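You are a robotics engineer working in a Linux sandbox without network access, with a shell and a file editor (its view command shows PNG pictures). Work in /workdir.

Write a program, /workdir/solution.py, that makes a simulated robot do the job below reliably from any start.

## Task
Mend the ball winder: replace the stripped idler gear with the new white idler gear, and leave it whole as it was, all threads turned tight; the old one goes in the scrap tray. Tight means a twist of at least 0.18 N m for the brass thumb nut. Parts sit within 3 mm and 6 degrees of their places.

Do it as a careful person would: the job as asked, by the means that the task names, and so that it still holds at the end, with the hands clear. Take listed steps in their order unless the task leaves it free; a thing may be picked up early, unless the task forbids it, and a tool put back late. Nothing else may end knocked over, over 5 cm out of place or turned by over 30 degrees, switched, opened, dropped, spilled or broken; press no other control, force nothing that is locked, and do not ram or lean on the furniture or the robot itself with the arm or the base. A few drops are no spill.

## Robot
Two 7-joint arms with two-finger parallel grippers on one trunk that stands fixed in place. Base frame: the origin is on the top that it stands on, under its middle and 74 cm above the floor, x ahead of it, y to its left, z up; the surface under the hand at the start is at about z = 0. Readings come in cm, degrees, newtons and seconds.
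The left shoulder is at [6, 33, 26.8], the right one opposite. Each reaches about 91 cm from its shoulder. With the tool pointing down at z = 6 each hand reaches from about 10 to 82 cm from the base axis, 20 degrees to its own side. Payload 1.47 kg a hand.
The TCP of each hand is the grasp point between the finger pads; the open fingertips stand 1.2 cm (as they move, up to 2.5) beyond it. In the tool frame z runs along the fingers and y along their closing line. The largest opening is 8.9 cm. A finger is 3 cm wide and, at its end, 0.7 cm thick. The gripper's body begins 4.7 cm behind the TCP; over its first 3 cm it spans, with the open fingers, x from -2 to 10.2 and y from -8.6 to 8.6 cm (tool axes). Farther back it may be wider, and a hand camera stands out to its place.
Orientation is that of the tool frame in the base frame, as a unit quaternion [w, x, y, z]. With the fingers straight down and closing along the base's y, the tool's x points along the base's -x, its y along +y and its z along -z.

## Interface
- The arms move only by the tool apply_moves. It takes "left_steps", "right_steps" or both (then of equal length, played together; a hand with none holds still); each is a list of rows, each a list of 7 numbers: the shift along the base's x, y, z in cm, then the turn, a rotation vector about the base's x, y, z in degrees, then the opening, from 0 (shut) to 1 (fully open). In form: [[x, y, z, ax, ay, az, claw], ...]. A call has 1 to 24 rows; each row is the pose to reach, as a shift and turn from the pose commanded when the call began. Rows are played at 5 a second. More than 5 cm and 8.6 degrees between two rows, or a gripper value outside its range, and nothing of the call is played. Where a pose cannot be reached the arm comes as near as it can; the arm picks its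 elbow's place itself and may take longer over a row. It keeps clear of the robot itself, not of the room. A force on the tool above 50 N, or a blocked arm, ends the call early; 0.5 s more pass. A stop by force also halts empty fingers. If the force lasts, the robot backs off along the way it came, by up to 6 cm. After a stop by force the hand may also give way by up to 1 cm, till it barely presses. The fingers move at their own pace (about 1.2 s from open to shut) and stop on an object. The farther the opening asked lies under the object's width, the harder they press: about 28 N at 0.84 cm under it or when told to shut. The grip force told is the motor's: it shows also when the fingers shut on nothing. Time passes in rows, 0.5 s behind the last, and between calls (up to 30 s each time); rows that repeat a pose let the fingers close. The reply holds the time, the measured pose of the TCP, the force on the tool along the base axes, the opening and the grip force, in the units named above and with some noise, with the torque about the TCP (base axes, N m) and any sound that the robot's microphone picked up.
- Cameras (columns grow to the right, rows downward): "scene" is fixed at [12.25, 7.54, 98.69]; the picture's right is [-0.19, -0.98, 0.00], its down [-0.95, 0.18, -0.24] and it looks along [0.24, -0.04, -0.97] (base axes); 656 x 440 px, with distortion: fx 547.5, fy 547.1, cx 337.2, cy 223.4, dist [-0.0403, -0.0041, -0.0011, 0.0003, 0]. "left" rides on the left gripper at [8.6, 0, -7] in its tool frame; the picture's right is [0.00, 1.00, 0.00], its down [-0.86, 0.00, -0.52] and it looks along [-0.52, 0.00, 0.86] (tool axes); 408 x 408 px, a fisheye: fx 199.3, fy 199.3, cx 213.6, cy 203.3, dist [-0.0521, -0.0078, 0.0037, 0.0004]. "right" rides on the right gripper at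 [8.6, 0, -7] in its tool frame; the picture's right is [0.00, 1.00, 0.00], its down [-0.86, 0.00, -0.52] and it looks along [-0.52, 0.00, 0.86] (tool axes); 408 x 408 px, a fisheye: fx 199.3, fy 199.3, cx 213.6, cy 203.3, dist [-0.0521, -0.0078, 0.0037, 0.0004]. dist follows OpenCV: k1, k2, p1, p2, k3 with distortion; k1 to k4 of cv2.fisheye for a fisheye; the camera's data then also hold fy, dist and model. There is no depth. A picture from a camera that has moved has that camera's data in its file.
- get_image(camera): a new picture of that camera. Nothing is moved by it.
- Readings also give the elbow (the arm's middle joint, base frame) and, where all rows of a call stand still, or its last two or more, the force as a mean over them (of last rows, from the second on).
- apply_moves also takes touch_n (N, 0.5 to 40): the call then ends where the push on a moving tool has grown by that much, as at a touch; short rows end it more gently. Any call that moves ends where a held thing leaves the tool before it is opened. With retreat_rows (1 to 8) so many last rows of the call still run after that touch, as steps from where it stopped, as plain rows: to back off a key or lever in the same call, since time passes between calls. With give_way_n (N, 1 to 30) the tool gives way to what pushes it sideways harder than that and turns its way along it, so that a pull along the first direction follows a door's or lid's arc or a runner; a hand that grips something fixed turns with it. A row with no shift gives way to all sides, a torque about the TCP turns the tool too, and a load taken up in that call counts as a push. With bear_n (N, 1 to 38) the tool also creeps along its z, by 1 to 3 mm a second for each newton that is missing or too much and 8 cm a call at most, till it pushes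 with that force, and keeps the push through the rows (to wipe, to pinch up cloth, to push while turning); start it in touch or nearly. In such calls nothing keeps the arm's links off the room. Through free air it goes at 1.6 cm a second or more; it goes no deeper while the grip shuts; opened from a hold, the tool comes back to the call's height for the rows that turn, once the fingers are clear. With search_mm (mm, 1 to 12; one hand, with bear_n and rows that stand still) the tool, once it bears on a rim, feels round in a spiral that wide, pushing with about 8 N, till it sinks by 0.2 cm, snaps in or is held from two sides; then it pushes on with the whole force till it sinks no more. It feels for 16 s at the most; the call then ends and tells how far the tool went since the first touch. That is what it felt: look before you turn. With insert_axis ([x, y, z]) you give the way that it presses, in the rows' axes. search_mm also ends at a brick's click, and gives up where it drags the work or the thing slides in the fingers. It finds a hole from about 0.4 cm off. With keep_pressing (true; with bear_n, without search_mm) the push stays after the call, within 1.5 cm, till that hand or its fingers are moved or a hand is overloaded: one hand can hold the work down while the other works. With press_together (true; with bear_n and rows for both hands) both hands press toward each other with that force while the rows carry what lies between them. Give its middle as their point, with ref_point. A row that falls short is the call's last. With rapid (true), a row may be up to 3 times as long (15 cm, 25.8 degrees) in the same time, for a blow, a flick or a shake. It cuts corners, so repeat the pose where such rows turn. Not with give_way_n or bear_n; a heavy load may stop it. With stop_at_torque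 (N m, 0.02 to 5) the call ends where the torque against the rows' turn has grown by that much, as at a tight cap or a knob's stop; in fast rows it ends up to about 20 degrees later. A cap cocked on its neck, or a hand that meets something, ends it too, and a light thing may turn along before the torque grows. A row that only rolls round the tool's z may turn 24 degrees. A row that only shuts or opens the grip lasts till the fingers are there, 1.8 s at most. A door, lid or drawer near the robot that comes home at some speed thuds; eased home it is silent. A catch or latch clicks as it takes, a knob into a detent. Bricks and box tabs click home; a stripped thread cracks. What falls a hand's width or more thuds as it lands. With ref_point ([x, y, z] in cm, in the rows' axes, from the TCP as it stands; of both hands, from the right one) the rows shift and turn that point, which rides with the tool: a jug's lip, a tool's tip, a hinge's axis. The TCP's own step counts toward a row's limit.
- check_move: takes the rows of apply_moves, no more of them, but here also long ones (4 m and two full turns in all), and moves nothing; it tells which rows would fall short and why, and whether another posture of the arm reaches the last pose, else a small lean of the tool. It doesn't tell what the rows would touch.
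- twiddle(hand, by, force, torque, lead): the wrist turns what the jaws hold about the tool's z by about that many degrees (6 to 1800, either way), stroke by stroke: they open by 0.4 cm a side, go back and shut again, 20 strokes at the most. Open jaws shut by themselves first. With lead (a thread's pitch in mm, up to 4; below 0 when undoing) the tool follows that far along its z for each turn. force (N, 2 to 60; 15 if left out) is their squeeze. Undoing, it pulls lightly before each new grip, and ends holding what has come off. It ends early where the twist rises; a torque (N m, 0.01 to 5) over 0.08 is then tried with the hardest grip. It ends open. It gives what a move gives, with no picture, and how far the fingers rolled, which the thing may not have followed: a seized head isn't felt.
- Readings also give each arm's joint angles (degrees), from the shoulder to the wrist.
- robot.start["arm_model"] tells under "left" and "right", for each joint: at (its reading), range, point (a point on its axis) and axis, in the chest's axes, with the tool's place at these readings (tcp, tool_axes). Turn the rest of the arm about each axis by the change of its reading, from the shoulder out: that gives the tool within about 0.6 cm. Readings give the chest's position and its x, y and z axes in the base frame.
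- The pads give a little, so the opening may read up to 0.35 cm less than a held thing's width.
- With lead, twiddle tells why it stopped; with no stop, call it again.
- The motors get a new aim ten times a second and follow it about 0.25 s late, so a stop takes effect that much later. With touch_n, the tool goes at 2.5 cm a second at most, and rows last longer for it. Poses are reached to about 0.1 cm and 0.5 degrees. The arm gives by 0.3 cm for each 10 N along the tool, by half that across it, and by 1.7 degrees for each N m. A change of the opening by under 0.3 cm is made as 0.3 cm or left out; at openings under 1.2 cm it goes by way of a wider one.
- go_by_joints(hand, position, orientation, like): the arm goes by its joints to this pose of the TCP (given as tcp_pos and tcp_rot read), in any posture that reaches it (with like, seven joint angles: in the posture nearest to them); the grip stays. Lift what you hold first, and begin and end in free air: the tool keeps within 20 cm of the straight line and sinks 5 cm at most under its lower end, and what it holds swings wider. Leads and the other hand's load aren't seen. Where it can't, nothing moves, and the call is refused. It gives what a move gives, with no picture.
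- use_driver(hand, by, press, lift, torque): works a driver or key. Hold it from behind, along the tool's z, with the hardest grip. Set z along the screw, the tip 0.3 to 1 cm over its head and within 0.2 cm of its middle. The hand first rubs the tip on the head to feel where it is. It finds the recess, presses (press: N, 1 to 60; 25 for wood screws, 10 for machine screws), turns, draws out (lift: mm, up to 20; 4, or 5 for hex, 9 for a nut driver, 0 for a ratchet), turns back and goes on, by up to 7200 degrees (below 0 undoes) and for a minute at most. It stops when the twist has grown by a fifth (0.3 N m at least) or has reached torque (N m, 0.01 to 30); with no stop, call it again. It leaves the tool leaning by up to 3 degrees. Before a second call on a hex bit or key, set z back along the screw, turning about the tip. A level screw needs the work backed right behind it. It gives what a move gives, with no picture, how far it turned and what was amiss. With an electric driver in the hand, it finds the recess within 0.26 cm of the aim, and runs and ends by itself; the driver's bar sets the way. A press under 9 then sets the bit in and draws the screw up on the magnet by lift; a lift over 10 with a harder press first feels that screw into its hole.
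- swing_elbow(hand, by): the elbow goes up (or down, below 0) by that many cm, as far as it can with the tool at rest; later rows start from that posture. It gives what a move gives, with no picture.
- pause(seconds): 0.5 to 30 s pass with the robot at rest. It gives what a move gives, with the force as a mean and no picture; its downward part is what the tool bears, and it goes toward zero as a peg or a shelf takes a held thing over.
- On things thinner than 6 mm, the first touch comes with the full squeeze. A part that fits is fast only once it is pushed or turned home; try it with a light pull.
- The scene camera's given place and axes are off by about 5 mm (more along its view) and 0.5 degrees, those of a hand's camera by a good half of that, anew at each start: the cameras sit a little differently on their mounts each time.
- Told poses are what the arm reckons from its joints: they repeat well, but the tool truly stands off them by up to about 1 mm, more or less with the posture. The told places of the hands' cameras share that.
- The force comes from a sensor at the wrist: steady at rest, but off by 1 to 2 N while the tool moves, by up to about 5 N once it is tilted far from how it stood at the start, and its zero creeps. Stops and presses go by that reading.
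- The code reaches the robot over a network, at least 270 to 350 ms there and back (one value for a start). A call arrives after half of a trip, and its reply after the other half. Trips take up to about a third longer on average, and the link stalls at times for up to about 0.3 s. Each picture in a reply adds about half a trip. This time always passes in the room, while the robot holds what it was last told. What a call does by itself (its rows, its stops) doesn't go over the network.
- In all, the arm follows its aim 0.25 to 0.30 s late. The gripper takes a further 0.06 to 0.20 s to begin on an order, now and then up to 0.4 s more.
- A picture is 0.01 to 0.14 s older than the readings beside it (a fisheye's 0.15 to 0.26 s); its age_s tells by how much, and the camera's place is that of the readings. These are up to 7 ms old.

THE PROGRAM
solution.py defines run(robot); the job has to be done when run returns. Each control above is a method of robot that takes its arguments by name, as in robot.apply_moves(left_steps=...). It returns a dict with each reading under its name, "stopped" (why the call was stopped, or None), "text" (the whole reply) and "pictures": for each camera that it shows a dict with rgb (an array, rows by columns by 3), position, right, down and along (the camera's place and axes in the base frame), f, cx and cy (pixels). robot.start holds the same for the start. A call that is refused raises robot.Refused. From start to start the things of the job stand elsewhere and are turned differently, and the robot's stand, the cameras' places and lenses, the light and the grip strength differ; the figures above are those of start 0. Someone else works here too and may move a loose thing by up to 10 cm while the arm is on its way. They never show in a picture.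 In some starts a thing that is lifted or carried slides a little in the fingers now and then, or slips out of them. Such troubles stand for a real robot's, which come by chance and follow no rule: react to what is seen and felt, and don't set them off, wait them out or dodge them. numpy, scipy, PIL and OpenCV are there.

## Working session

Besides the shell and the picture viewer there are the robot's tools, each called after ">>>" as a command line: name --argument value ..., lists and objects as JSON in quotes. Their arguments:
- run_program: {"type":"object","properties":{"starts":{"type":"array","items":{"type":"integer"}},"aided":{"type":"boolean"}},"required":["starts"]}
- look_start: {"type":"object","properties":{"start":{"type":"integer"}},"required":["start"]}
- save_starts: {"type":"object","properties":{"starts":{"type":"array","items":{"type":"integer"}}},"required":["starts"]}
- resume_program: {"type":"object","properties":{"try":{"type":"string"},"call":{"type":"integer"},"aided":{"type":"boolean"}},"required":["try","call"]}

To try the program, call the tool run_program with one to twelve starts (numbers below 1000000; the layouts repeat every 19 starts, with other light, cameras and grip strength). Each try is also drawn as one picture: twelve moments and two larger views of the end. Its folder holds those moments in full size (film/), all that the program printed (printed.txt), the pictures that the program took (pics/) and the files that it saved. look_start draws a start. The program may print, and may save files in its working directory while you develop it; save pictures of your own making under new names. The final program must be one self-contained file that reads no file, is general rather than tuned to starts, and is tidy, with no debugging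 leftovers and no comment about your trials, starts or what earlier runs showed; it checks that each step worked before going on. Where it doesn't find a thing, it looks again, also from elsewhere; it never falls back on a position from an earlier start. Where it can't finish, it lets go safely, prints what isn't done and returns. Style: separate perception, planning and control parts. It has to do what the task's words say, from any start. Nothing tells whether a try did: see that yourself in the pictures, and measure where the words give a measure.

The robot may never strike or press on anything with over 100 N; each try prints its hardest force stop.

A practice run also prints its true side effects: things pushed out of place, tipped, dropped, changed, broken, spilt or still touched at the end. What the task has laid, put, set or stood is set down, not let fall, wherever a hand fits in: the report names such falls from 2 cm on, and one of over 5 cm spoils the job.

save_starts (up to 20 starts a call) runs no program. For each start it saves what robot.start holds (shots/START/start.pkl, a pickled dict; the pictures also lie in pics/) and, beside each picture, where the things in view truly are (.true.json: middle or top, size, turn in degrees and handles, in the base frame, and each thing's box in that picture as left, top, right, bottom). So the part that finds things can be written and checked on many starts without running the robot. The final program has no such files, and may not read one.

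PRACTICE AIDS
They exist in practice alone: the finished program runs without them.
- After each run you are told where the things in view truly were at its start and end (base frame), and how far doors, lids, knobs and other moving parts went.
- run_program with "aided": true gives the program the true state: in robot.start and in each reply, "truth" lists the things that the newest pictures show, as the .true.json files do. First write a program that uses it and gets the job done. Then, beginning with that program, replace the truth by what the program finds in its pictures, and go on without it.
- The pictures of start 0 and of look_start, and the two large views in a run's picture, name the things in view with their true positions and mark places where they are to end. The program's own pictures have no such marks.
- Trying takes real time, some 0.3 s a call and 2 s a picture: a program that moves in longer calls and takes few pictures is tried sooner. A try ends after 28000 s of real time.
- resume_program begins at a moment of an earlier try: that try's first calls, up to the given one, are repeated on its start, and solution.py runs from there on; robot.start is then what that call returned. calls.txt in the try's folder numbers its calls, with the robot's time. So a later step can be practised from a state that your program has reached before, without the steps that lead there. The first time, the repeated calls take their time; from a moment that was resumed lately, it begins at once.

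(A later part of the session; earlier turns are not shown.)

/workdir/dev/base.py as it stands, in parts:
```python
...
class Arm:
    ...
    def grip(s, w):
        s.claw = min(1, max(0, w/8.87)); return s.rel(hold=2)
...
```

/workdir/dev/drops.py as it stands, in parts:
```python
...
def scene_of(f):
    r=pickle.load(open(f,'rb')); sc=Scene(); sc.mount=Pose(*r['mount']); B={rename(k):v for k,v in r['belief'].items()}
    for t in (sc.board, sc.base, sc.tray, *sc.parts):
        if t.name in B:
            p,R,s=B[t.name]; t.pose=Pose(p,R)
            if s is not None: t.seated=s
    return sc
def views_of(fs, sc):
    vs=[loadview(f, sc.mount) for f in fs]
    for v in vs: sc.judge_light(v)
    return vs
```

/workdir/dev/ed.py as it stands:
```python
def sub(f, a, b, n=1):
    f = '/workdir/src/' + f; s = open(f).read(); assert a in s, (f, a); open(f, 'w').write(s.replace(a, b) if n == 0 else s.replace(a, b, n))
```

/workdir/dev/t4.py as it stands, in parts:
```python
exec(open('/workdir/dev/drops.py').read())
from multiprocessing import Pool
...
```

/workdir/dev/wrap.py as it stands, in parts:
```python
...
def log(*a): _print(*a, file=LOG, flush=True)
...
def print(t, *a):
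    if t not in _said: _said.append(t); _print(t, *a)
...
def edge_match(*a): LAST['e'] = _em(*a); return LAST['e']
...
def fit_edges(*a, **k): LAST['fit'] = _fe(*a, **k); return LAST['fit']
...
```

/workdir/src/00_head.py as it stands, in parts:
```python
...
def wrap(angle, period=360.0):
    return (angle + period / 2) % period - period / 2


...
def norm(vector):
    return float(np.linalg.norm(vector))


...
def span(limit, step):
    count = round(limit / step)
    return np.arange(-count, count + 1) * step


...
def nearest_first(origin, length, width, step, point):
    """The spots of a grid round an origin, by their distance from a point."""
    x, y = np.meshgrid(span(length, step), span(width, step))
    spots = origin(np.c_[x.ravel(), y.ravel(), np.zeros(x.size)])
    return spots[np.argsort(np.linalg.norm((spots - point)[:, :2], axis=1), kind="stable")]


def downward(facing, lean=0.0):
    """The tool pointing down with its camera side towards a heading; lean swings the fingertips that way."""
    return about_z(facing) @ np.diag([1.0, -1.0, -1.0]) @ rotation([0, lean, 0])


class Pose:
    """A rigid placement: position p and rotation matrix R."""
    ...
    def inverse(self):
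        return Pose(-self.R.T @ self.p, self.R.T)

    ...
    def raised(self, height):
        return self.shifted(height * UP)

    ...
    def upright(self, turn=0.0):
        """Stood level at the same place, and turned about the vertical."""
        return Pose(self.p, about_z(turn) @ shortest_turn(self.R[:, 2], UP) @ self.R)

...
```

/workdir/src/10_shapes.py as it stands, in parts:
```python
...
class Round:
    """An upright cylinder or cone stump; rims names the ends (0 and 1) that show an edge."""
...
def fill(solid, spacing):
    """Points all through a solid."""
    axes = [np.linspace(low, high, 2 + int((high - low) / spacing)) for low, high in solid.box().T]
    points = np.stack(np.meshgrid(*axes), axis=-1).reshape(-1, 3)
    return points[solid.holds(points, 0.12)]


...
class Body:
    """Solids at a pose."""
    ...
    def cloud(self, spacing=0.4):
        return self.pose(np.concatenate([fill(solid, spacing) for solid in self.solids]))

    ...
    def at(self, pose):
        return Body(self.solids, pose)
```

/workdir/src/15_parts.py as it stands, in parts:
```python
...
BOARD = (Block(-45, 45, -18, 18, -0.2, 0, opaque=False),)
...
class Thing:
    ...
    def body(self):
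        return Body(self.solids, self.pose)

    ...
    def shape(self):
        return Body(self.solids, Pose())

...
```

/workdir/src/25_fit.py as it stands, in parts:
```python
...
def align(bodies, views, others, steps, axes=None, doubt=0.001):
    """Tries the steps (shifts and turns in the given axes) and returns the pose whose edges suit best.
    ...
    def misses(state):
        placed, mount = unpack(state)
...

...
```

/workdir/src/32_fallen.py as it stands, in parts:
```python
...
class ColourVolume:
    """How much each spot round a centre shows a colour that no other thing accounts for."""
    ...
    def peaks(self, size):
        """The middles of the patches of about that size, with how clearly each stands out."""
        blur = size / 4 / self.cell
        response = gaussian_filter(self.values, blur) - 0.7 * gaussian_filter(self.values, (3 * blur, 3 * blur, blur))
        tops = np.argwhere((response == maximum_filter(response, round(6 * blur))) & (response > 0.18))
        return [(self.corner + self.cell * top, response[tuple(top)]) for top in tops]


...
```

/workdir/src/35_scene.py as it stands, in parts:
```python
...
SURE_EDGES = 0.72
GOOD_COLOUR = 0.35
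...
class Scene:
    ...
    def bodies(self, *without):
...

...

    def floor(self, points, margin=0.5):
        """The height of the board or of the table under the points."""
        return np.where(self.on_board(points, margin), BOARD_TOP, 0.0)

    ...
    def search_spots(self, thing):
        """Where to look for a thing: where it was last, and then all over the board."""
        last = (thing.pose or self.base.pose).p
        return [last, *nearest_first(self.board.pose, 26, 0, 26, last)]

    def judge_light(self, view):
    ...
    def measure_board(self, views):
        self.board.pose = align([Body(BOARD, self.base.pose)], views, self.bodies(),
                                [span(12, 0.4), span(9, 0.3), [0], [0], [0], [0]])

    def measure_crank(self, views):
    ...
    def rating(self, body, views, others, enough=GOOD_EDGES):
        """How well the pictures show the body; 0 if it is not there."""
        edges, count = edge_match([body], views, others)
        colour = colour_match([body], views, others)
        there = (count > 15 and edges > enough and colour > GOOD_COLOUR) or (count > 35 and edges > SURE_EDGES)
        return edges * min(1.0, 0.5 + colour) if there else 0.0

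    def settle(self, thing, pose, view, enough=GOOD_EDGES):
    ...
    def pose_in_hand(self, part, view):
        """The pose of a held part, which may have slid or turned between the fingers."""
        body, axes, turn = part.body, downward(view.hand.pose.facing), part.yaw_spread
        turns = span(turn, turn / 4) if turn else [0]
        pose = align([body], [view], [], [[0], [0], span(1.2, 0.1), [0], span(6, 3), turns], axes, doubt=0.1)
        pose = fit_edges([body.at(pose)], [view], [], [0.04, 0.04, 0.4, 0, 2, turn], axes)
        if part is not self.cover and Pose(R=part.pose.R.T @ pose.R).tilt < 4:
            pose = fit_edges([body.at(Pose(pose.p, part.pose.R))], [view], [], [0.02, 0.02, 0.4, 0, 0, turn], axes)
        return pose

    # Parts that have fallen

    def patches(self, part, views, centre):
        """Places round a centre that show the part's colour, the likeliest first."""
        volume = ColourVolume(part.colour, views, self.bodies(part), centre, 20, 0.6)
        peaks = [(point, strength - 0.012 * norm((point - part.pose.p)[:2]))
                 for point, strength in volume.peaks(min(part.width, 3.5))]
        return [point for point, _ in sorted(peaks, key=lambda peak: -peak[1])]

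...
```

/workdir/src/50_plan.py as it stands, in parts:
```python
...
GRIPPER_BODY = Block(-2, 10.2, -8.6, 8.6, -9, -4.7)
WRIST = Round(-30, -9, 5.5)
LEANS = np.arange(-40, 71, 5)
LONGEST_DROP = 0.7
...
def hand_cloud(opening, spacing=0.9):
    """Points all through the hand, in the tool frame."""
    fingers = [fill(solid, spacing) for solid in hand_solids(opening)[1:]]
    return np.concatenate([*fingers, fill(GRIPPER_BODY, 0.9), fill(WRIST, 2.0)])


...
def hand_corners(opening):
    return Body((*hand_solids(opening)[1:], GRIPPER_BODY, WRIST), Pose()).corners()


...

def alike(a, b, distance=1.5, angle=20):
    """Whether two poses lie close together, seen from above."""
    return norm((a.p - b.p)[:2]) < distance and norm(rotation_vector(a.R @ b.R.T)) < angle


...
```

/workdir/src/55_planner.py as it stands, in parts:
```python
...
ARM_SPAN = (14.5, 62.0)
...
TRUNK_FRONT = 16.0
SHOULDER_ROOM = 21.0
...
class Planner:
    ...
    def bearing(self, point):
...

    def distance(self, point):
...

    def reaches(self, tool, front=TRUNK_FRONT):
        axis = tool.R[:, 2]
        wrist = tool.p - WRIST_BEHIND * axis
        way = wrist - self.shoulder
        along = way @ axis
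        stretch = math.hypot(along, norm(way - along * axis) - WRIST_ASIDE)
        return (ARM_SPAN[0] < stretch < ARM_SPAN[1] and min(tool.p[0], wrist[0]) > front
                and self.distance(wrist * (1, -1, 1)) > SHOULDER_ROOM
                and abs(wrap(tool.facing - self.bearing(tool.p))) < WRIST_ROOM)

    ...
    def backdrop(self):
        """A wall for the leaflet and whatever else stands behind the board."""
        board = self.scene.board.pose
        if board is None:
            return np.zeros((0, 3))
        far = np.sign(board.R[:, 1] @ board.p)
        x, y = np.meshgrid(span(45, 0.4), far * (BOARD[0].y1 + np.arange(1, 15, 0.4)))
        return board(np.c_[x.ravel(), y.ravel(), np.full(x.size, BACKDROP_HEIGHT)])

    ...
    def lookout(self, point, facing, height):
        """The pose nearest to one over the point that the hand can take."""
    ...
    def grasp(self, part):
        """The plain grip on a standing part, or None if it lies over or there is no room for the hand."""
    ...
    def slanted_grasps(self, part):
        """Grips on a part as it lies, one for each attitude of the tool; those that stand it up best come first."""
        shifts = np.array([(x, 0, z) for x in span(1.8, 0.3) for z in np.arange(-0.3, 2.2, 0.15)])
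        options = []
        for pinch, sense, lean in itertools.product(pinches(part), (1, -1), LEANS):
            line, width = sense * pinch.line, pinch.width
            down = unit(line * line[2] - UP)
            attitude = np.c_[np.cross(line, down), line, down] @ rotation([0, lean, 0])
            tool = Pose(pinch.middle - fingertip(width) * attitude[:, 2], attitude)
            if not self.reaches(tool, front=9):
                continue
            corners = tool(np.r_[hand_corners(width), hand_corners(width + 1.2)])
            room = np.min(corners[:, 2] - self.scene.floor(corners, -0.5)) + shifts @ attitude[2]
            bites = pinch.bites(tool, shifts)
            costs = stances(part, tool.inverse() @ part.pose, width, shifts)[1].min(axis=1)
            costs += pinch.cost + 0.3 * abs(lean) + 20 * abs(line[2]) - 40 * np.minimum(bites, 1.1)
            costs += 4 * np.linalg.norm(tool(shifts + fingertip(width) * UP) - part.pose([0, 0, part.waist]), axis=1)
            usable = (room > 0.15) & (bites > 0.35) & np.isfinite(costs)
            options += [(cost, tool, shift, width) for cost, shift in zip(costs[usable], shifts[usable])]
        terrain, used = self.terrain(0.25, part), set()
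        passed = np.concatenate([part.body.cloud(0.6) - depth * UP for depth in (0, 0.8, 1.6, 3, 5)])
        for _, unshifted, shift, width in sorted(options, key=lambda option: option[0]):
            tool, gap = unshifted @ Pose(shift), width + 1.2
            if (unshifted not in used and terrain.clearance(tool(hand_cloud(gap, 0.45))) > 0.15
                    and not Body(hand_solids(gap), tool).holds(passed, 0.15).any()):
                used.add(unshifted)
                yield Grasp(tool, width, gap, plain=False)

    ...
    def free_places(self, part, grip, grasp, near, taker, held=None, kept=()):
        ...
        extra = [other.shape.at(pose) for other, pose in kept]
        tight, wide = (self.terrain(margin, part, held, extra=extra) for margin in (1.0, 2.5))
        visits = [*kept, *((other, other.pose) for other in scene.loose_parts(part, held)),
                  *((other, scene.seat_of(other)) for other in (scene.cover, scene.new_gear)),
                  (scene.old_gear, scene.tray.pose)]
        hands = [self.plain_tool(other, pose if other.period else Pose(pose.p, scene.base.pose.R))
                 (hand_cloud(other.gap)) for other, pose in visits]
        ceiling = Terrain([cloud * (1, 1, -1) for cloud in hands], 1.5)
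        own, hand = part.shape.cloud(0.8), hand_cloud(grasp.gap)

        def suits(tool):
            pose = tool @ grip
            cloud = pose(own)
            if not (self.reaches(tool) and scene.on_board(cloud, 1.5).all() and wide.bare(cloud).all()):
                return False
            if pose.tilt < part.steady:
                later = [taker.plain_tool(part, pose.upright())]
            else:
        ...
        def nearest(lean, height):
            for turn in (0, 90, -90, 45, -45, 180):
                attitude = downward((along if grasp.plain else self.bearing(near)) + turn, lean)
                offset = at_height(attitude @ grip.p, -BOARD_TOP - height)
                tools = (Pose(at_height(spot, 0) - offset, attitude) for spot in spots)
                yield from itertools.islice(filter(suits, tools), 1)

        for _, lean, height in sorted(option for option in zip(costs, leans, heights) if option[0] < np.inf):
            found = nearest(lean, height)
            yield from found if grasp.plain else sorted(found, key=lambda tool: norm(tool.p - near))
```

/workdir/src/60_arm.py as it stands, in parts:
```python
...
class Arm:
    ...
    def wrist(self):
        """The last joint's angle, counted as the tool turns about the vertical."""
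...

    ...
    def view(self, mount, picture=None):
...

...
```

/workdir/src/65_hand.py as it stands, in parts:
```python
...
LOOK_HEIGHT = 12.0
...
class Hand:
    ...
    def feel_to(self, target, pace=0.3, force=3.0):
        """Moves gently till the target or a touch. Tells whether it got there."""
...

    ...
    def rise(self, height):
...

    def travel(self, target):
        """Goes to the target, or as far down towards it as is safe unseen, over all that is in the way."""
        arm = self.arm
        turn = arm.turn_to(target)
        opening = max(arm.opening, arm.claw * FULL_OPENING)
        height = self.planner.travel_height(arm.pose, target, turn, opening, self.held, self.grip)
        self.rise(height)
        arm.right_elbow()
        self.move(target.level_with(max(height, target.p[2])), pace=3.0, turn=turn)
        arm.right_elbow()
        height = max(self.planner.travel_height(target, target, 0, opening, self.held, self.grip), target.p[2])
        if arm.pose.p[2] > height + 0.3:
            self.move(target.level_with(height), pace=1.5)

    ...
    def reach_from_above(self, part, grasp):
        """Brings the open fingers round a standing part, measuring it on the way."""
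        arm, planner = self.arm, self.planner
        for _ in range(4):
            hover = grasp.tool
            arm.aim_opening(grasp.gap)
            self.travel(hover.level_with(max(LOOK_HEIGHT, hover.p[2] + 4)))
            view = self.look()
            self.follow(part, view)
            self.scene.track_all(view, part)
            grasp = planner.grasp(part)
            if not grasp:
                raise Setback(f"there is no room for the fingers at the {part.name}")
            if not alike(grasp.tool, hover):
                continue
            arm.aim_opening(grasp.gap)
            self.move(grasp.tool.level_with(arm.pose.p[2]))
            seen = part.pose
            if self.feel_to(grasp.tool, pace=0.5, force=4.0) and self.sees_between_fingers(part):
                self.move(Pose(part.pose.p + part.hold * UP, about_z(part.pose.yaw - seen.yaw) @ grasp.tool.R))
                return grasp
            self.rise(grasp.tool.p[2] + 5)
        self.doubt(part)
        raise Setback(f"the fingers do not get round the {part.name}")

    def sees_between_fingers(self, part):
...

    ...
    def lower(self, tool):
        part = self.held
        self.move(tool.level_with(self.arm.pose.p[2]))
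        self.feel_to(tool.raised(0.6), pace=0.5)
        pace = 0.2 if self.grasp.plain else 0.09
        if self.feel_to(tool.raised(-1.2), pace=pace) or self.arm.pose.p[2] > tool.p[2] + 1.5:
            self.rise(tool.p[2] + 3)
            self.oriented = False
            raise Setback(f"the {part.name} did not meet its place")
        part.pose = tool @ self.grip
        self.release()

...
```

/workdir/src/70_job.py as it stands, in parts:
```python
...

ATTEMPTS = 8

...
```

```bash
cd /workdir && sed -n '58,220p' runs/021_start5/log.txt | grep -E "patches|locate|find_fallen" | sed 's/array//g; s/  */ /g' | cut -c1-260; sed -n '/^def colour_map/,/^class/p;/^COLOURS/,/^}/p' src/20_view.py | head -50
```

```text
 > find_fallen left ['cone', '']
 patches cone -> [([56.52, -4.02, 5.4 ]), ([56.52, 4.38, 5.4 ]), ([56.52, -8.22, 6. ]), ([56.52, 10.98, 5.4 ]), ([54.12, -2.82, 10.2 ]), ([56.52, 18.18, 6. ]), ([ 20.52, -19.02, 10.2 ])] [36.92 0.98 0.9 ] err=[ 18.37 -23.19 2.27] dyaw=0.0 tilt=29.9/102 e=0.80/
 locate cone -> False [36.92 0.98 0.9 ] err=[ 18.37 -23.19 2.27] dyaw=0.0 tilt=29.9/102 e=0.45/466 cpu=10.0
 locate cone -> False [36.92 0.98 0.9 ] err=[ 18.37 -23.19 2.27] dyaw=0.0 tilt=29.9/102 e=0.47/690 cpu=9.1
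 locate cone -> False [36.92 0.98 0.9 ] err=[ 18.37 -23.19 2.27] dyaw=0.0 tilt=29.9/102 e=0.44/711 cpu=9.5
 > find_fallen left ['cone', '']
 patches cone -> [([50.17, -4.57, 10.2 ]), ([57.97, 0.23, 3. ]), ([57.97, 10.43, 3. ]), ([18.37, 23.63, 3. ]), ([57.97, 24.23, 3.6 ]), ([54.97, 8.03, 10.2 ]), ([54.97, 11.03, 10.2 ]), ([38.77, 9.83, 3. ]), ([40.57, 9.23, 8.4 ]), ([57.97, -6.97, 2.4 ]), ([55.57
 locate cone -> False [36.92 0.98 0.9 ] err=[ 18.37 -23.19 2.27] dyaw=0.0 tilt=29.9/102 e=0.38/513 cpu=10.1
 locate cone -> False [36.92 0.98 0.9 ] err=[ 18.37 -23.19 2.27] dyaw=0.0 tilt=29.9/102 e=0.44/463 cpu=9.6
 locate cone -> False [36.92 0.98 0.9 ] err=[ 18.37 -23.19 2.27] dyaw=0.0 tilt=29.9/102 e=0.46/488 cpu=7.6
 > find_fallen left ['cone', '']
 patches cone -> [([ 57.83, -11.97, 3.6 ]), ([57.83, -3.57, 3.6 ]), ([54.23, -5.97, 10.2 ]), ([57.83, 5.43, 4.2 ]), ([ 54.83, -10.17, 10.2 ]), ([30.83, 3.03, 0. ]), ([54.83, -0.57, 10.2 ]), ([54.83, 3.63, 10.2 ]), ([ 18.23, -27.57, 7.8 ]), ([ 21.23, -30.57, 10
 locate cone -> False [36.92 0.98 0.9 ] err=[ 18.37 -23.19 2.27] dyaw=0.0 tilt=29.9/102 e=0.49/707 cpu=8.4
 locate cone -> False [36.92 0.98 0.9 ] err=[ 18.37 -23.19 2.27] dyaw=0.0 tilt=29.9/102 e=0.46/595 cpu=9.8
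 locate cone -> False [36.92 0.98 0.9 ] err=[ 18.37 -23.19 2.27] dyaw=0.0 tilt=29.9/102 e=0.46/660 cpu=11.1
 > find_fallen left ['cone', '']
 patches cone -> [([58.12, 17.83, 2.4 ]), ([58.12, 26.83, 3. ]), ([51.52, 26.83, 10.2 ]), ([18.52, 34.63, 10.2 ])] [36.92 0.98 0.9 ] err=[ 18.37 -23.19 2.27] dyaw=0.0 tilt=29.9/102 e=0.46/660 cpu=1.3
 locate cone -> False [36.92 0.98 0.9 ] err=[ 18.37 -23.19 2.27] dyaw=0.0 tilt=29.9/102 e=0.43/523 cpu=8.6
 locate cone -> False [36.92 0.98 0.9 ] err=[ 18.37 -23.19 2.27] dyaw=0.0 tilt=29.9/102 e=0.48/367 cpu=9.3
 locate cone -> False [36.92 0.98 0.9 ] err=[ 18.37 -23.19 2.27] dyaw=0.0 tilt=29.9/102 e=0.46/649 cpu=10.4
```

```bash
cd /workdir && cat > tmp/p.py <<'E'
exec(open('/workdir/dev/ed.py').read())
sub('32_fallen.py','''        return [(self.corner + self.cell * top, response[tuple(top)]) for top in tops]
''','''        inside = (tops[:, :2] > 0).all(axis=1) & (tops + 1 < response.shape).all(axis=1)
        return [(self.corner + self.cell * top, response[tuple(top)]) for top in tops[inside]]
''')
sub('35_scene.py','''        volume = ColourVolume(part.colour, views, self.bodies(part), centre, 20, 0.6)
        peaks = [(point, strength - 0.012 * norm((point - part.pose.p)[:2]))
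                 for point, strength in volume.peaks(min(part.width, 3.5))]
''','''        volume = ColourVolume(part.colour, views, self.bodies(part), centre, 24, 0.6)
        peaks = [(point, strength - 0.012 * norm((point - part.pose.p)[:2]))
                 for point, strength in volume.peaks(min(part.width, 3.5)) if self.behind_board(point) < -1]
''')
sub('35_scene.py','''    def floor(self, points, margin=0.5):''','''    def behind_board(self, point):
        return self.board.pose.inverse()(point)[1] - BOARD[0].y1

    def floor(self, points, margin=0.5):''')
sub('35_scene.py','''        self.board.pose = align([Body(BOARD, self.base.pose)], views, self.bodies(),
                                [span(12, 0.4), span(9, 0.3), [0], [0], [0], [0]])
''','''        """Finds the board under the winder; its y points away from the robot."""
        pose = align([Body(BOARD, self.base.pose)], views, self.bodies(),
                     [span(12, 0.4), span(9, 0.3), [0], [0], [0], [0]])
        self.board.pose = pose.upright(0 if pose.R[0, 1] > 0 else 180)
''')
sub('55_planner.py','''        far = np.sign(board.R[:, 1] @ board.p)
        x, y = np.meshgrid(span(45, 0.4), far * (BOARD[0].y1 + np.arange(1, 15, 0.4)))
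''','''        x, y = np.meshgrid(span(45, 0.4), BOARD[0].y1 + np.arange(1, 15, 0.4))
''')
sub('35_scene.py','''        """Where to look for a thing: where it was last, and then all over the board."""
        last = (thing.pose or self.base.pose).p
        return [last, *nearest_first(self.board.pose, 26, 0, 26, last)]
''','''        """Where to look for a thing: where it was last, and then along the board's middle and its near edge."""
        last, board = (thing.pose or self.base.pose).p, self.board.pose
        return [last, *(spot for y in (0, -14) for spot in nearest_first(board @ Pose([0, y, 0]), 26, 0, 26, last))]
''')
sub('35_scene.py','''        there = (count > 15 and edges > enough and colour > GOOD_COLOUR) or (count > 35 and edges > SURE_EDGES)
        return edges * min(1.0, 0.5 + colour) if there else 0.0
''','''        needed = np.interp(colour, [0, GOOD_COLOUR], [SURE_EDGES if count > 35 else 1, enough])
        return edges * min(1.0, 0.5 + colour) if count > 15 and edges > needed else 0.0
''')
# wrist
sub('50_plan.py','WRIST = Round(-30, -9, 5.5)\nLEANS = np.arange(-40, 71, 5)','WRIST = (Round(-30, -9, 5.5), Round(-30, -21, 6, x=-7.6))\nLEANS = np.arange(-40, 61, 5)')
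sub('50_plan.py','fill(WRIST, 2.0)])','*(fill(solid, 1.5) for solid in WRIST)])')
sub('50_plan.py','GRIPPER_BODY, WRIST)','GRIPPER_BODY, *WRIST)')
sub('55_planner.py','''    def reaches(self, tool, front=TRUNK_FRONT):
''','''    def reaches(self, tool, slack=0.0):
        """Whether the arm can hold the tool there; with slack, it may come that much nearer to the robot itself."""
''')
sub('55_planner.py','''        return (ARM_SPAN[0] < stretch < ARM_SPAN[1] and min(tool.p[0], wrist[0]) > front
                and self.distance(wrist * (1, -1, 1)) > SHOULDER_ROOM
''','''        return (ARM_SPAN[0] < stretch < ARM_SPAN[1] and min(tool.p[0], wrist[0]) + slack > TRUNK_FRONT
                and min(self.distance(wrist) + slack, self.distance(wrist * (1, -1, 1))) > SHOULDER_ROOM
''')
sub('55_planner.py','self.reaches(tool, front=9)','self.reaches(tool, slack=7)')
sub('65_hand.py','''    def travel(self, target):
        """Goes to the target, or as far down towards it as is safe unseen, over all that is in the way."""
''','''    def travel(self, target):
        """Goes towards the target; on a longer way the tool stays upright."""
        start = self.arm.pose
        if not alike(start, target, 4.0):
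            for end in (start, target):
                if end.tilt < 170:
                    self.pass_over(self.planner.lookout(end.p, end.facing, max(end.p[2], LOOK_HEIGHT)))
        self.pass_over(target)

    def pass_over(self, target):
        """Goes to the target, or as far down towards it as is safe unseen, over all that is in the way."""
''')
sub('65_hand.py','''        for _ in range(4):
            hover = grasp.tool''','''        for trial in range(4):
            hover = grasp.tool''')
sub('65_hand.py','force=4.0) and self.sees_between_fingers(part):','force=4.0) and (self.sees_between_fingers(part) or trial > 1):')
# keep to the chosen way of setting down
sub('55_planner.py','''            yield from found if grasp.plain else sorted(found, key=lambda tool: norm(tool.p - near))
''','''            yield from found if grasp.plain else sorted(found, key=lambda tool: effort(present, tool))
''')
sub('55_planner.py','''        own, hand = part.shape.cloud(0.8), hand_cloud(grasp.gap)
''','''        own, hand, present = part.shape.cloud(0.8), hand_cloud(grasp.gap), part.pose @ grip.inverse()
''')
sub('55_planner.py','''                attitude = downward((along if grasp.plain else self.bearing(near)) + turn, lean)
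''','''                attitude = downward((along if grasp.plain else present.facing) + turn, lean)
''')
sub('50_plan.py','''def alike(''','''def effort(start, end):
    return norm(end.p - start.p) + 0.1 * abs(wrap(end.facing - start.facing))


def alike(''')
E
python3 tmp/p.py && cat dev/drops.py | head -40
```

```text
exec(open('/workdir/dev/lib.py').read())
import re
def cases():
    out=[]
    for run in sorted(glob.glob('/workdir/runs/016_*')):
        pics=[]; wide=None
        for l in open(run+'/log.txt'):
            if re.match(r'#\d+ picture',l): pics.append(f'{run}/p{int(l.split()[0][1:]):04d}.pkl')
            m=re.match(r'DROP (.*) \[(.*)\] (\S+)',l)
            if m: drop=np.array(m[2].split(),float); t0=float(m[3])
            if l.startswith('WIDE'): wide=pics[-3:]
            m=re.match(r'NEAR (.*) \d+ (\{.*)',l)
            if m: out.append(dict(run=run.split('_')[-1], name=m[1], truth=eval(m[2]), wide=wide, near=pics[-3:], drop=drop, t0=t0))
    return out
def rename(n): return n.replace(' at the ',' by the ')
def scene_of(f):
    r=pickle.load(open(f,'rb')); sc=Scene(); sc.mount=Pose(*r['mount']); B={rename(k):v for k,v in r['belief'].items()}
    for t in (sc.board, sc.base, sc.tray, *sc.parts):
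        if t.name in B:
            p,R,s=B[t.name]; t.pose=Pose(p,R)
            if s is not None: t.seated=s
    return sc
def views_of(fs, sc):
    vs=[loadview(f, sc.mount) for f in fs]
    for v in vs: sc.judge_light(v)
    return vs
```

```bash
cd /workdir && sed -i 's/^            if s is not None: t.seated=s$/&\n    if sc.board.pose: sc.board.pose=sc.board.pose.upright(0 if sc.board.pose.R[0,1]>0 else 180)/' dev/drops.py && cat > tmp/v.py <<'E'
exec(open('/workdir/dev/drops.py').read())
L=open('/workdir/runs/021_start5/log.txt').read().split('\n'); pics=[]; k=0
for l in L[:230]:
    if m:=re.match(r'#(\d+) picture',l): pics.append(f'/workdir/runs/021_start5/p{int(m[1]):04d}.pkl')
    if l.startswith('   patches'):
        sc=scene_of(pics[-1]); vs=views_of(pics[-3:],sc); c=np.mean([v.hand.pose.p for v in vs],axis=0)
        print(c, [p.round(0).tolist() for p in sc.patches(sc.cone,vs,c)[:4]])
E
python3 tmp/v.py; export OMP_NUM_THREADS=1; python3 dev/t4.py | cut -c1-230; python3 dev/t1.py 2>&1 | tail -22 | cut -c1-200
```

```text
[36.97  1.07 18.49] []
[38.41 11.9  18.48] [[39.0, 10.0, 4.0], [18.0, 24.0, 2.0], [41.0, 9.0, 9.0]]
[ 38.26 -14.07  18.45] []
[38.56 37.92 18.48] [[18.0, 35.0, 10.0]]
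[36.95  1.05 18.46] []
0 con W at [-10.18   2.65   3.23] tilt 102: [29 f-71 l60 r-20 w3.4 x-0.9 d0.9 -> f-120 l-40 t3 z0.0 27cm] plain 3s
3 con W at [-13.67   6.05   3.19] tilt 107: [30 f-100 l0 r0 w3.4 x-0.0 d1.0 -> f83 l-15 t92 z0.0 20cm] [30 f86 l55 r0 w3.5 x0.3 d0.7 -> f78 l-37 t0 z-0.0 2cm] plain 1s
4 con W at [ 5.34 -4.57  3.23] tilt 102: [30 f-2 l0 r0 w3.4 x0.0 d1.1 -> f4 l10 t92 z-0.0 24cm] [30 f4 l-35 r0 w3.4 x0.0 d1.1 -> f2 l57 t0 z0.0 6cm] plain 2s
5 con W at [-23.21 -15.63   2.3 ] tilt 102: [30 f-24 l60 r20 w3.4 x-0.9 d0.9 -> f-32 l-40 t3 z-0.0 13cm] plain 1s
2 cov W at [4.05 0.88 1.44] tilt 32: [2 f-57 l-5 r16 w5.6 x0.9 d0.5 -> f-61 l0 t17 z0.0 7cm] plain 3s
3 cov W at [-4.84  1.52  1.45] tilt 32: [30 f-122 l5 r-16 w5.6 x-0.3 d0.5 -> f-89 l0 t17 z-0.0 21cm] plain 2s
5 cov W at [-5.75 -0.47  0.84] tilt 19: [30 f-43 l0 r-19 w5.4 x-0.0 d0.3 -> f-24 l0 t0 z1.0 15cm] plain 1s
9 cov W at [ 6.63 -0.8   1.44] tilt 32: [30 f-73 l0 r16 w5.6 x-0.0 d0.9 -> f-100 l-5 t17 z-0.0 17cm] plain 2s
1 cra W at [12.43 -2.87  1.54] tilt 91: [13 f35 l45 r0 w3.2 x-0.0 d0.2 -> f-5 l45 t91 z0.0 29cm] [30 f-6 l-35 r3 w5.9 x-0.1 d0.4 -> f-7 l56 t0 z0.2 0cm] plain 3s
12 cra W at [11.12 -8.49  1.56] tilt 90: [26 f-44 l0 r-20 w3.2 x1.5 d0.4 -> f-103 l0 t90 z-0.0 22cm] [30 f83 l60 r-7 w5.9 x-0.2 d0.1 -> f36 l-30 t0 z-0.0 4cm] plain 3s
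3 cra W at [11.19 -3.96  0.57] tilt 23: [30 f-127 l0 r0 w3.2 x0.0 d0.6 -> f-103 l-23 t0 z0.0 20cm] plain 3s
4 cra W at [12.41  3.67  1.48] tilt 90: [8 f132 l-10 r0 w3.2 x-1.2 d0.5 -> f66 l-10 t90 z-0.0 16cm] [30 f68 l55 r0 w3.2 x-1.5 d0.9 -> f59 l-20 t15 z0.4 5cm] plain 3s
5 cra W at [13.59  0.94  2.81] tilt 154: [19 f127 l5 r9 w3.2 x-0.6 d0.4 -> f100 l-40 t110 z0.1 21cm] [30 f103 l0 r0 w3.2 x-0.3 d0.9 -> f99 l-20 t90 z0.0 2cm] [30 f98 l0 r0 w3.2 x-1.2 d1.1 -> f98 l0 t90 z-0.0 0cm] STUCK
0 nut W at [  3.13 -14.71   1.29] tilt 97: [8 f-43 l0 r7 w1.6 x0.9 d0.6 -> f-25 l0 t90 z0.0 15cm] [30 f65 l-15 r0 w2.5 x-0.3 d0.6 -> f-24 l60 t15 z0.3 0cm] plain 3s
0 nut W at [ 6.25 -7.92  0.  ] tilt 0: [30 f37 l0 r-0 w2.5 x-0.6 d0.6 -> f-78 l0 t0 z-0.0 9cm] plain 2s
1 nut W at [11.74 -2.41  1.49] tilt 179: [30 f116 l0 r-0 w2.5 x-0.3 d0.3 -> f4 l60 t119 z-0.0 28cm] [30 f4 l-5 r0 w2.5 x-0.3 d1.0 -> f5 l25 t89 z0.3 1cm] [30 f5 l-10 r0 w2.5 x-0.6 d1.1 -> f4 l60 t19 z0.2 1cm] STUCK
12 nut W at [8.6  9.77 1.51] tilt 179: [30 f113 l0 r-0 w2.5 x-0.3 d0.3 -> f5 l60 t119 z-0.0 15cm] [30 f5 l-5 r0 w2.5 x-0.3 d1.0 -> f3 l25 t89 z0.3 1cm] [30 f3 l-10 r0 w2.5 x-0.6 d1.0 -> f3 l60 t19 z0.2 0cm] STUCK
2 nut W at [6.68 6.54 1.15] tilt 90: [30 f-118 l0 r0 w2.5 x0.9 d0.9 -> f-101 l0 t90 z-0.0 18cm] [30 f-102 l60 r0 w2.5 x-0.6 d0.4 -> f-98 l-20 t10 z0.1 1cm] plain 2s
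3 nut W at [5.71 4.89 0.47] tilt 47: [17 f-22 l30 r0 w2.7 x-0.6 d0.6 -> f14 l-20 t90 z0.1 18cm] [30 f-12 l-15 r0 w2.5 x-0.6 d0.6 -> f-14 l60 t15 z0.0 2cm] plain 3s
4 nut W at [-5.1   5.14  1.16] tilt 93: [10 f-27 l0 r0 w2.5 x0.9 d0.9 -> f36 l0 t93 z-0.0 19cm] [30 f36 l60 r0 w2.5 x-0.6 d0.5 -> f33 l-20 t13 z0.1 0cm] plain 2s
5 nut W at [  1.78 -18.27   1.47] tilt 179: [30 f124 l0 r-0 w2.5 x-0.3 d0.3 -> f2 l60 t119 z0.0 11cm] [30 f2 l-10 r0 w2.5 x-0.0 d0.9 -> f-76 l15 t94 z0.1 48cm] [30 f-73 l-15 r0 w2.5 x-0.6 d0.6 -> f-80 l60 t19 z-0.0 0cm] STUCK
9 nut W at [  3.42 -14.88   1.88] tilt 144: [30 f-23 l0 r12 w2.5 x-0.9 d0.2 -> f-105 l55 t91 z0.0 42cm] [30 f-101 l-15 r0 w2.5 x-0.6 d0.6 -> f-105 l60 t16 z0.0 0cm] plain 2s
0 whi W at [ 2.48 -6.54  3.71] tilt 128: [30 f-123 l0 r16 w3.4 x0.9 d0.9 -> f-63 l-40 t90 z-0.0 8cm] [30 f116 l-15 r0 w3.4 x-0.6 d1.1 -> f-57 l60 t15 z0.5 7cm] plain 6s
12 whi W at [11.83 -2.38  1.94] tilt 130: [30 f-23 l50 r0 w3.5 x-0.3 d0.6 -> f-129 l-35 t45 z0.0 16cm] plain 1s
3 whi W at [-9.79 -7.17  0.84] tilt 29: [30 f-16 l-10 r0 w3.4 x0.9 d0.6 -> f45 l-39 t0 z0.4 12cm] plain 0s
0 0.6 lll [35.5 12. ] [ 3.6 -0.3] [0.4, 0.2] gear [  4.  -17.3] [(-9, -16), (-8, 14), (0, 16), (-2, -21), (11, 0)] [-90, 0, -90, -90, -90, -90, -90] False 3+0s
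1 0.2 rrr [ 35.5 -28. ] [ 3.6 -0.6] [0.6, 0.5] gear [  4.  -20.2] [(-9, -16), (-8, 14), (0, 16), (9, -16), (11, 0)] [90, 0, 90, 90, 90, 90, 90] False 3+0s
2 0.1 lll [35.5 12. ] [3.6 0.3] [0.3, 0.3] gear [  1.4 -21. ] [(-9, -16), (-8, 14), (0, 16), (4, -16), (11, 0)] [-90, 0, -90, -90, -90, -90, -90] False 3+0s
3 0.5 rrr [ 35.5 -23. ] [2.8 0. ] [0.3, 0.3] gear [ 9.8 -6.1] [(-9, -16), (-9, 4), (0, 16), (10, -12), (11, 11)] [90, 0, 90, 90, 90, 90, 90] False 3+0s
4 0.6 rrr [ 35.5 -28. ] [2.8 0.3] [0.5, 0.6] gear [  6.9 -15.6] [(-10, -14), (-9, 4), (0, 16), (2, -20), (11, 1)] [90, 0, 90, 90, 90, 90, 90] False 3+0s
5 0.1 lll [35.5 12. ] [ 2.8 -0.3] [0.5, 0.7] gear [ 9.8 -3. ] [(0, -18), (8, 16), (-3, 16), (12, -10), (-11, 0)] [-90, 0, -90, -90, -90, -90, -90] False 3+0s
6 0.1 lll [35.5 12. ] [3.2 0.6] [0.4, 0.5] gear [  4. -20.] [(-10, -14), (-8, 14), (0, 16), (-3, -19), (11, 0)] [-90, 0, -90, -90, -90, -90, -90] False 4+0s
7 0.6 lll [35.5 12. ] [3.6 0. ] [0.2, 0.1] gear [ 8.7 -3.9] [(0, -18), (-8, 14), (0, 16), (-10, -5), (11, 13)] [-90, 0, -90, -90, -90, -90, -150] False 3+1s
8 0.1 lll [35.5 12. ] [ 3.2 -0.3] [0.2, 0.3] gear [  2.2 -20. ] [(-10, -14), (-8, 14), (0, 16), (8, -16), (11, 0)] [-90, 0, -90, -90, -90, -90, -90] False 3+0s
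9 0.3 rrr [ 30.5 -33. ] [3.2 0. ] [0.1, 0.0] gear [  4.2 -16.5] [(-9, 16), (7, 17), (0, 21), (-3, -16), (11, 0)] [90, 0, 90, 90, 90, 90, 90] False 3+0s
10 0.3 rrr [ 30.5 -33. ] [ 2.8 -0.3] [0.2, 0.1] gear [  7.8 -17.7] [(-4, -18), (-8, 15), (0, 16), (7, 16), (11, 0)] [90, 0, 90, 90, 90, 90, 90] False 3+0s
11 0.5 lll [35.5 12. ] [3.2 0.6] [0.2, 0.7] gear [  5.8 -18.3] [(-10, -14), (-8, 14), (0, 16), (-2, -19), (11, 0)] [-90, 0, -90, -90, -90, -90, -90] False 3+0s
12 0.2 rrr [ 35.5 -28. ] [ 3.2 -0.6] [0.4, 0.5] gear [ -2.4 -17.5] [(-6, -24), (-8, 14), (0, 16), (5, -16), (11, 0)] [90, 0, 90, 90, 90, 90, 90] False 2+0s
13 0.5 rrr [ 35.5 -23. ] [2.8 0.3] [0.3, 0.5] gear [ 8.5 -9.2] [(-3, -18), (-9, 4), (0, 16), (8, -15), (11, 7)] [90, 0, 90, 90, 90, 90, 0] False 2+0s
14 0.5 rrr [ 35.5 -28. ] [ 2.8 -0.6] [0.6, 0.6] gear [8.8 2.1] [(11, -6), (-9, 4), (0, 16), (-1, -16), (-11, -18)] [90, 0, 90, 90, 90, 90, 90] False 3+0s
15 0.6 rrr [ 35.5 -33. ] [3.2 0.6] [0.2, 0.0] gear [  6.7 -17.2] [(-10, -14), (-8, 14), (0, 16), (12, -31), (11, 0)] [90, 0, 90, 90, 90, 90, 90] False 3+0s
16 0.5 lll [35.5 12. ] [2.8 0. ] [0.3, 0.1] gear [  6.7 -16.5] [(-10, -14), (-9, 4), (0, 16), (0, -19), (11, 0)] [-90, 0, -90, -90, -90, -90, -90] False 2+0s
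17 0.5 lll [35.5 12. ] [ 2.4 -0.3] [0.6, 0.6] gear [  8.2 -20.6] [(-11, -4), (-9, 8), (0, 16), (0, -16), (11, 0)] [-90, 0, -90, -90, -90, -90, -90] False 3+0s
18 0.5 lll [30.5  7. ] [4.4 0.6] [0.6, 0.7] gear [ 8.8 -6.4] [(-9, -16), (4, 19), (-10, 9), (3, -16), (11, 10)] [-90, 0, -90, -90, -90, -90, 0] False 3+0s
```

```bash
cd /workdir && cat > tmp/p.py <<'E'
exec(open('/workdir/dev/ed.py').read())
sub('35_scene.py','''        body, axes, turn = part.body, downward(view.hand.pose.facing), part.yaw_spread
        turns = span(turn, turn / 4) if turn else [0]
        pose = align([body], [view], [], [[0], [0], span(1.2, 0.1), [0], span(6, 3), turns], axes, doubt=0.1)
        pose = fit_edges([body.at(pose)], [view], [], [0.04, 0.04, 0.4, 0, 2, turn], axes)
''','''        body, axes, turn = part.body, downward(view.hand.pose.facing), part.yaw_spread
        turns = span(turn, turn / 4) if turn else [0]

        def slid(limit):
            start = align([body], [view], [], [[0], [0], span(limit, 0.1), [0], span(6, 3), turns], axes, doubt=0.1)
            fitted = fit_edges([body.at(start)], [view], [], [0.04, 0.04, 0.4, 0, 2, turn], axes)
            return edge_match([body.at(fitted)], [view], [])[0] - 0.06 * limit, fitted

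        pose = max(slid(1.2), slid(max(1.2, part.hold / 2)), key=lambda found: found[0])[1]
''')
sub('65_hand.py','''        if self.feel_to(tool.raised(-1.2), pace=pace) or self.arm.pose.p[2] > tool.p[2] + 1.5:
            self.rise(tool.p[2] + 3)
''','''        amiss = self.feel_to(tool.raised(-1.2), pace=pace) or self.arm.pose.p[2] > tool.p[2] + 1.5
        if amiss and len(self.misses) < 2:
            self.misses.append(tool)
            self.rise(self.arm.pose.p[2] + 3)
''')
sub('70_job.py','ATTEMPTS = 8','ATTEMPTS = 12')
E
python3 tmp/p.py && cat > tmp/v.py <<'E'
exec(open('/workdir/dev/drops.py').read())
f='/workdir/runs/021_start1/p0110.pkl'; sc=scene_of(f); v=views_of([f],sc)[0]; print(sc.cone.pose.p, sc.pose_in_hand(sc.cone,v).p)
E
python3 tmp/v.py; dev/build.sh
```

```text
[ 25.52 -56.04   3.96] [ 25.53 -56.05   0.9 ]
2274 solution.py
```

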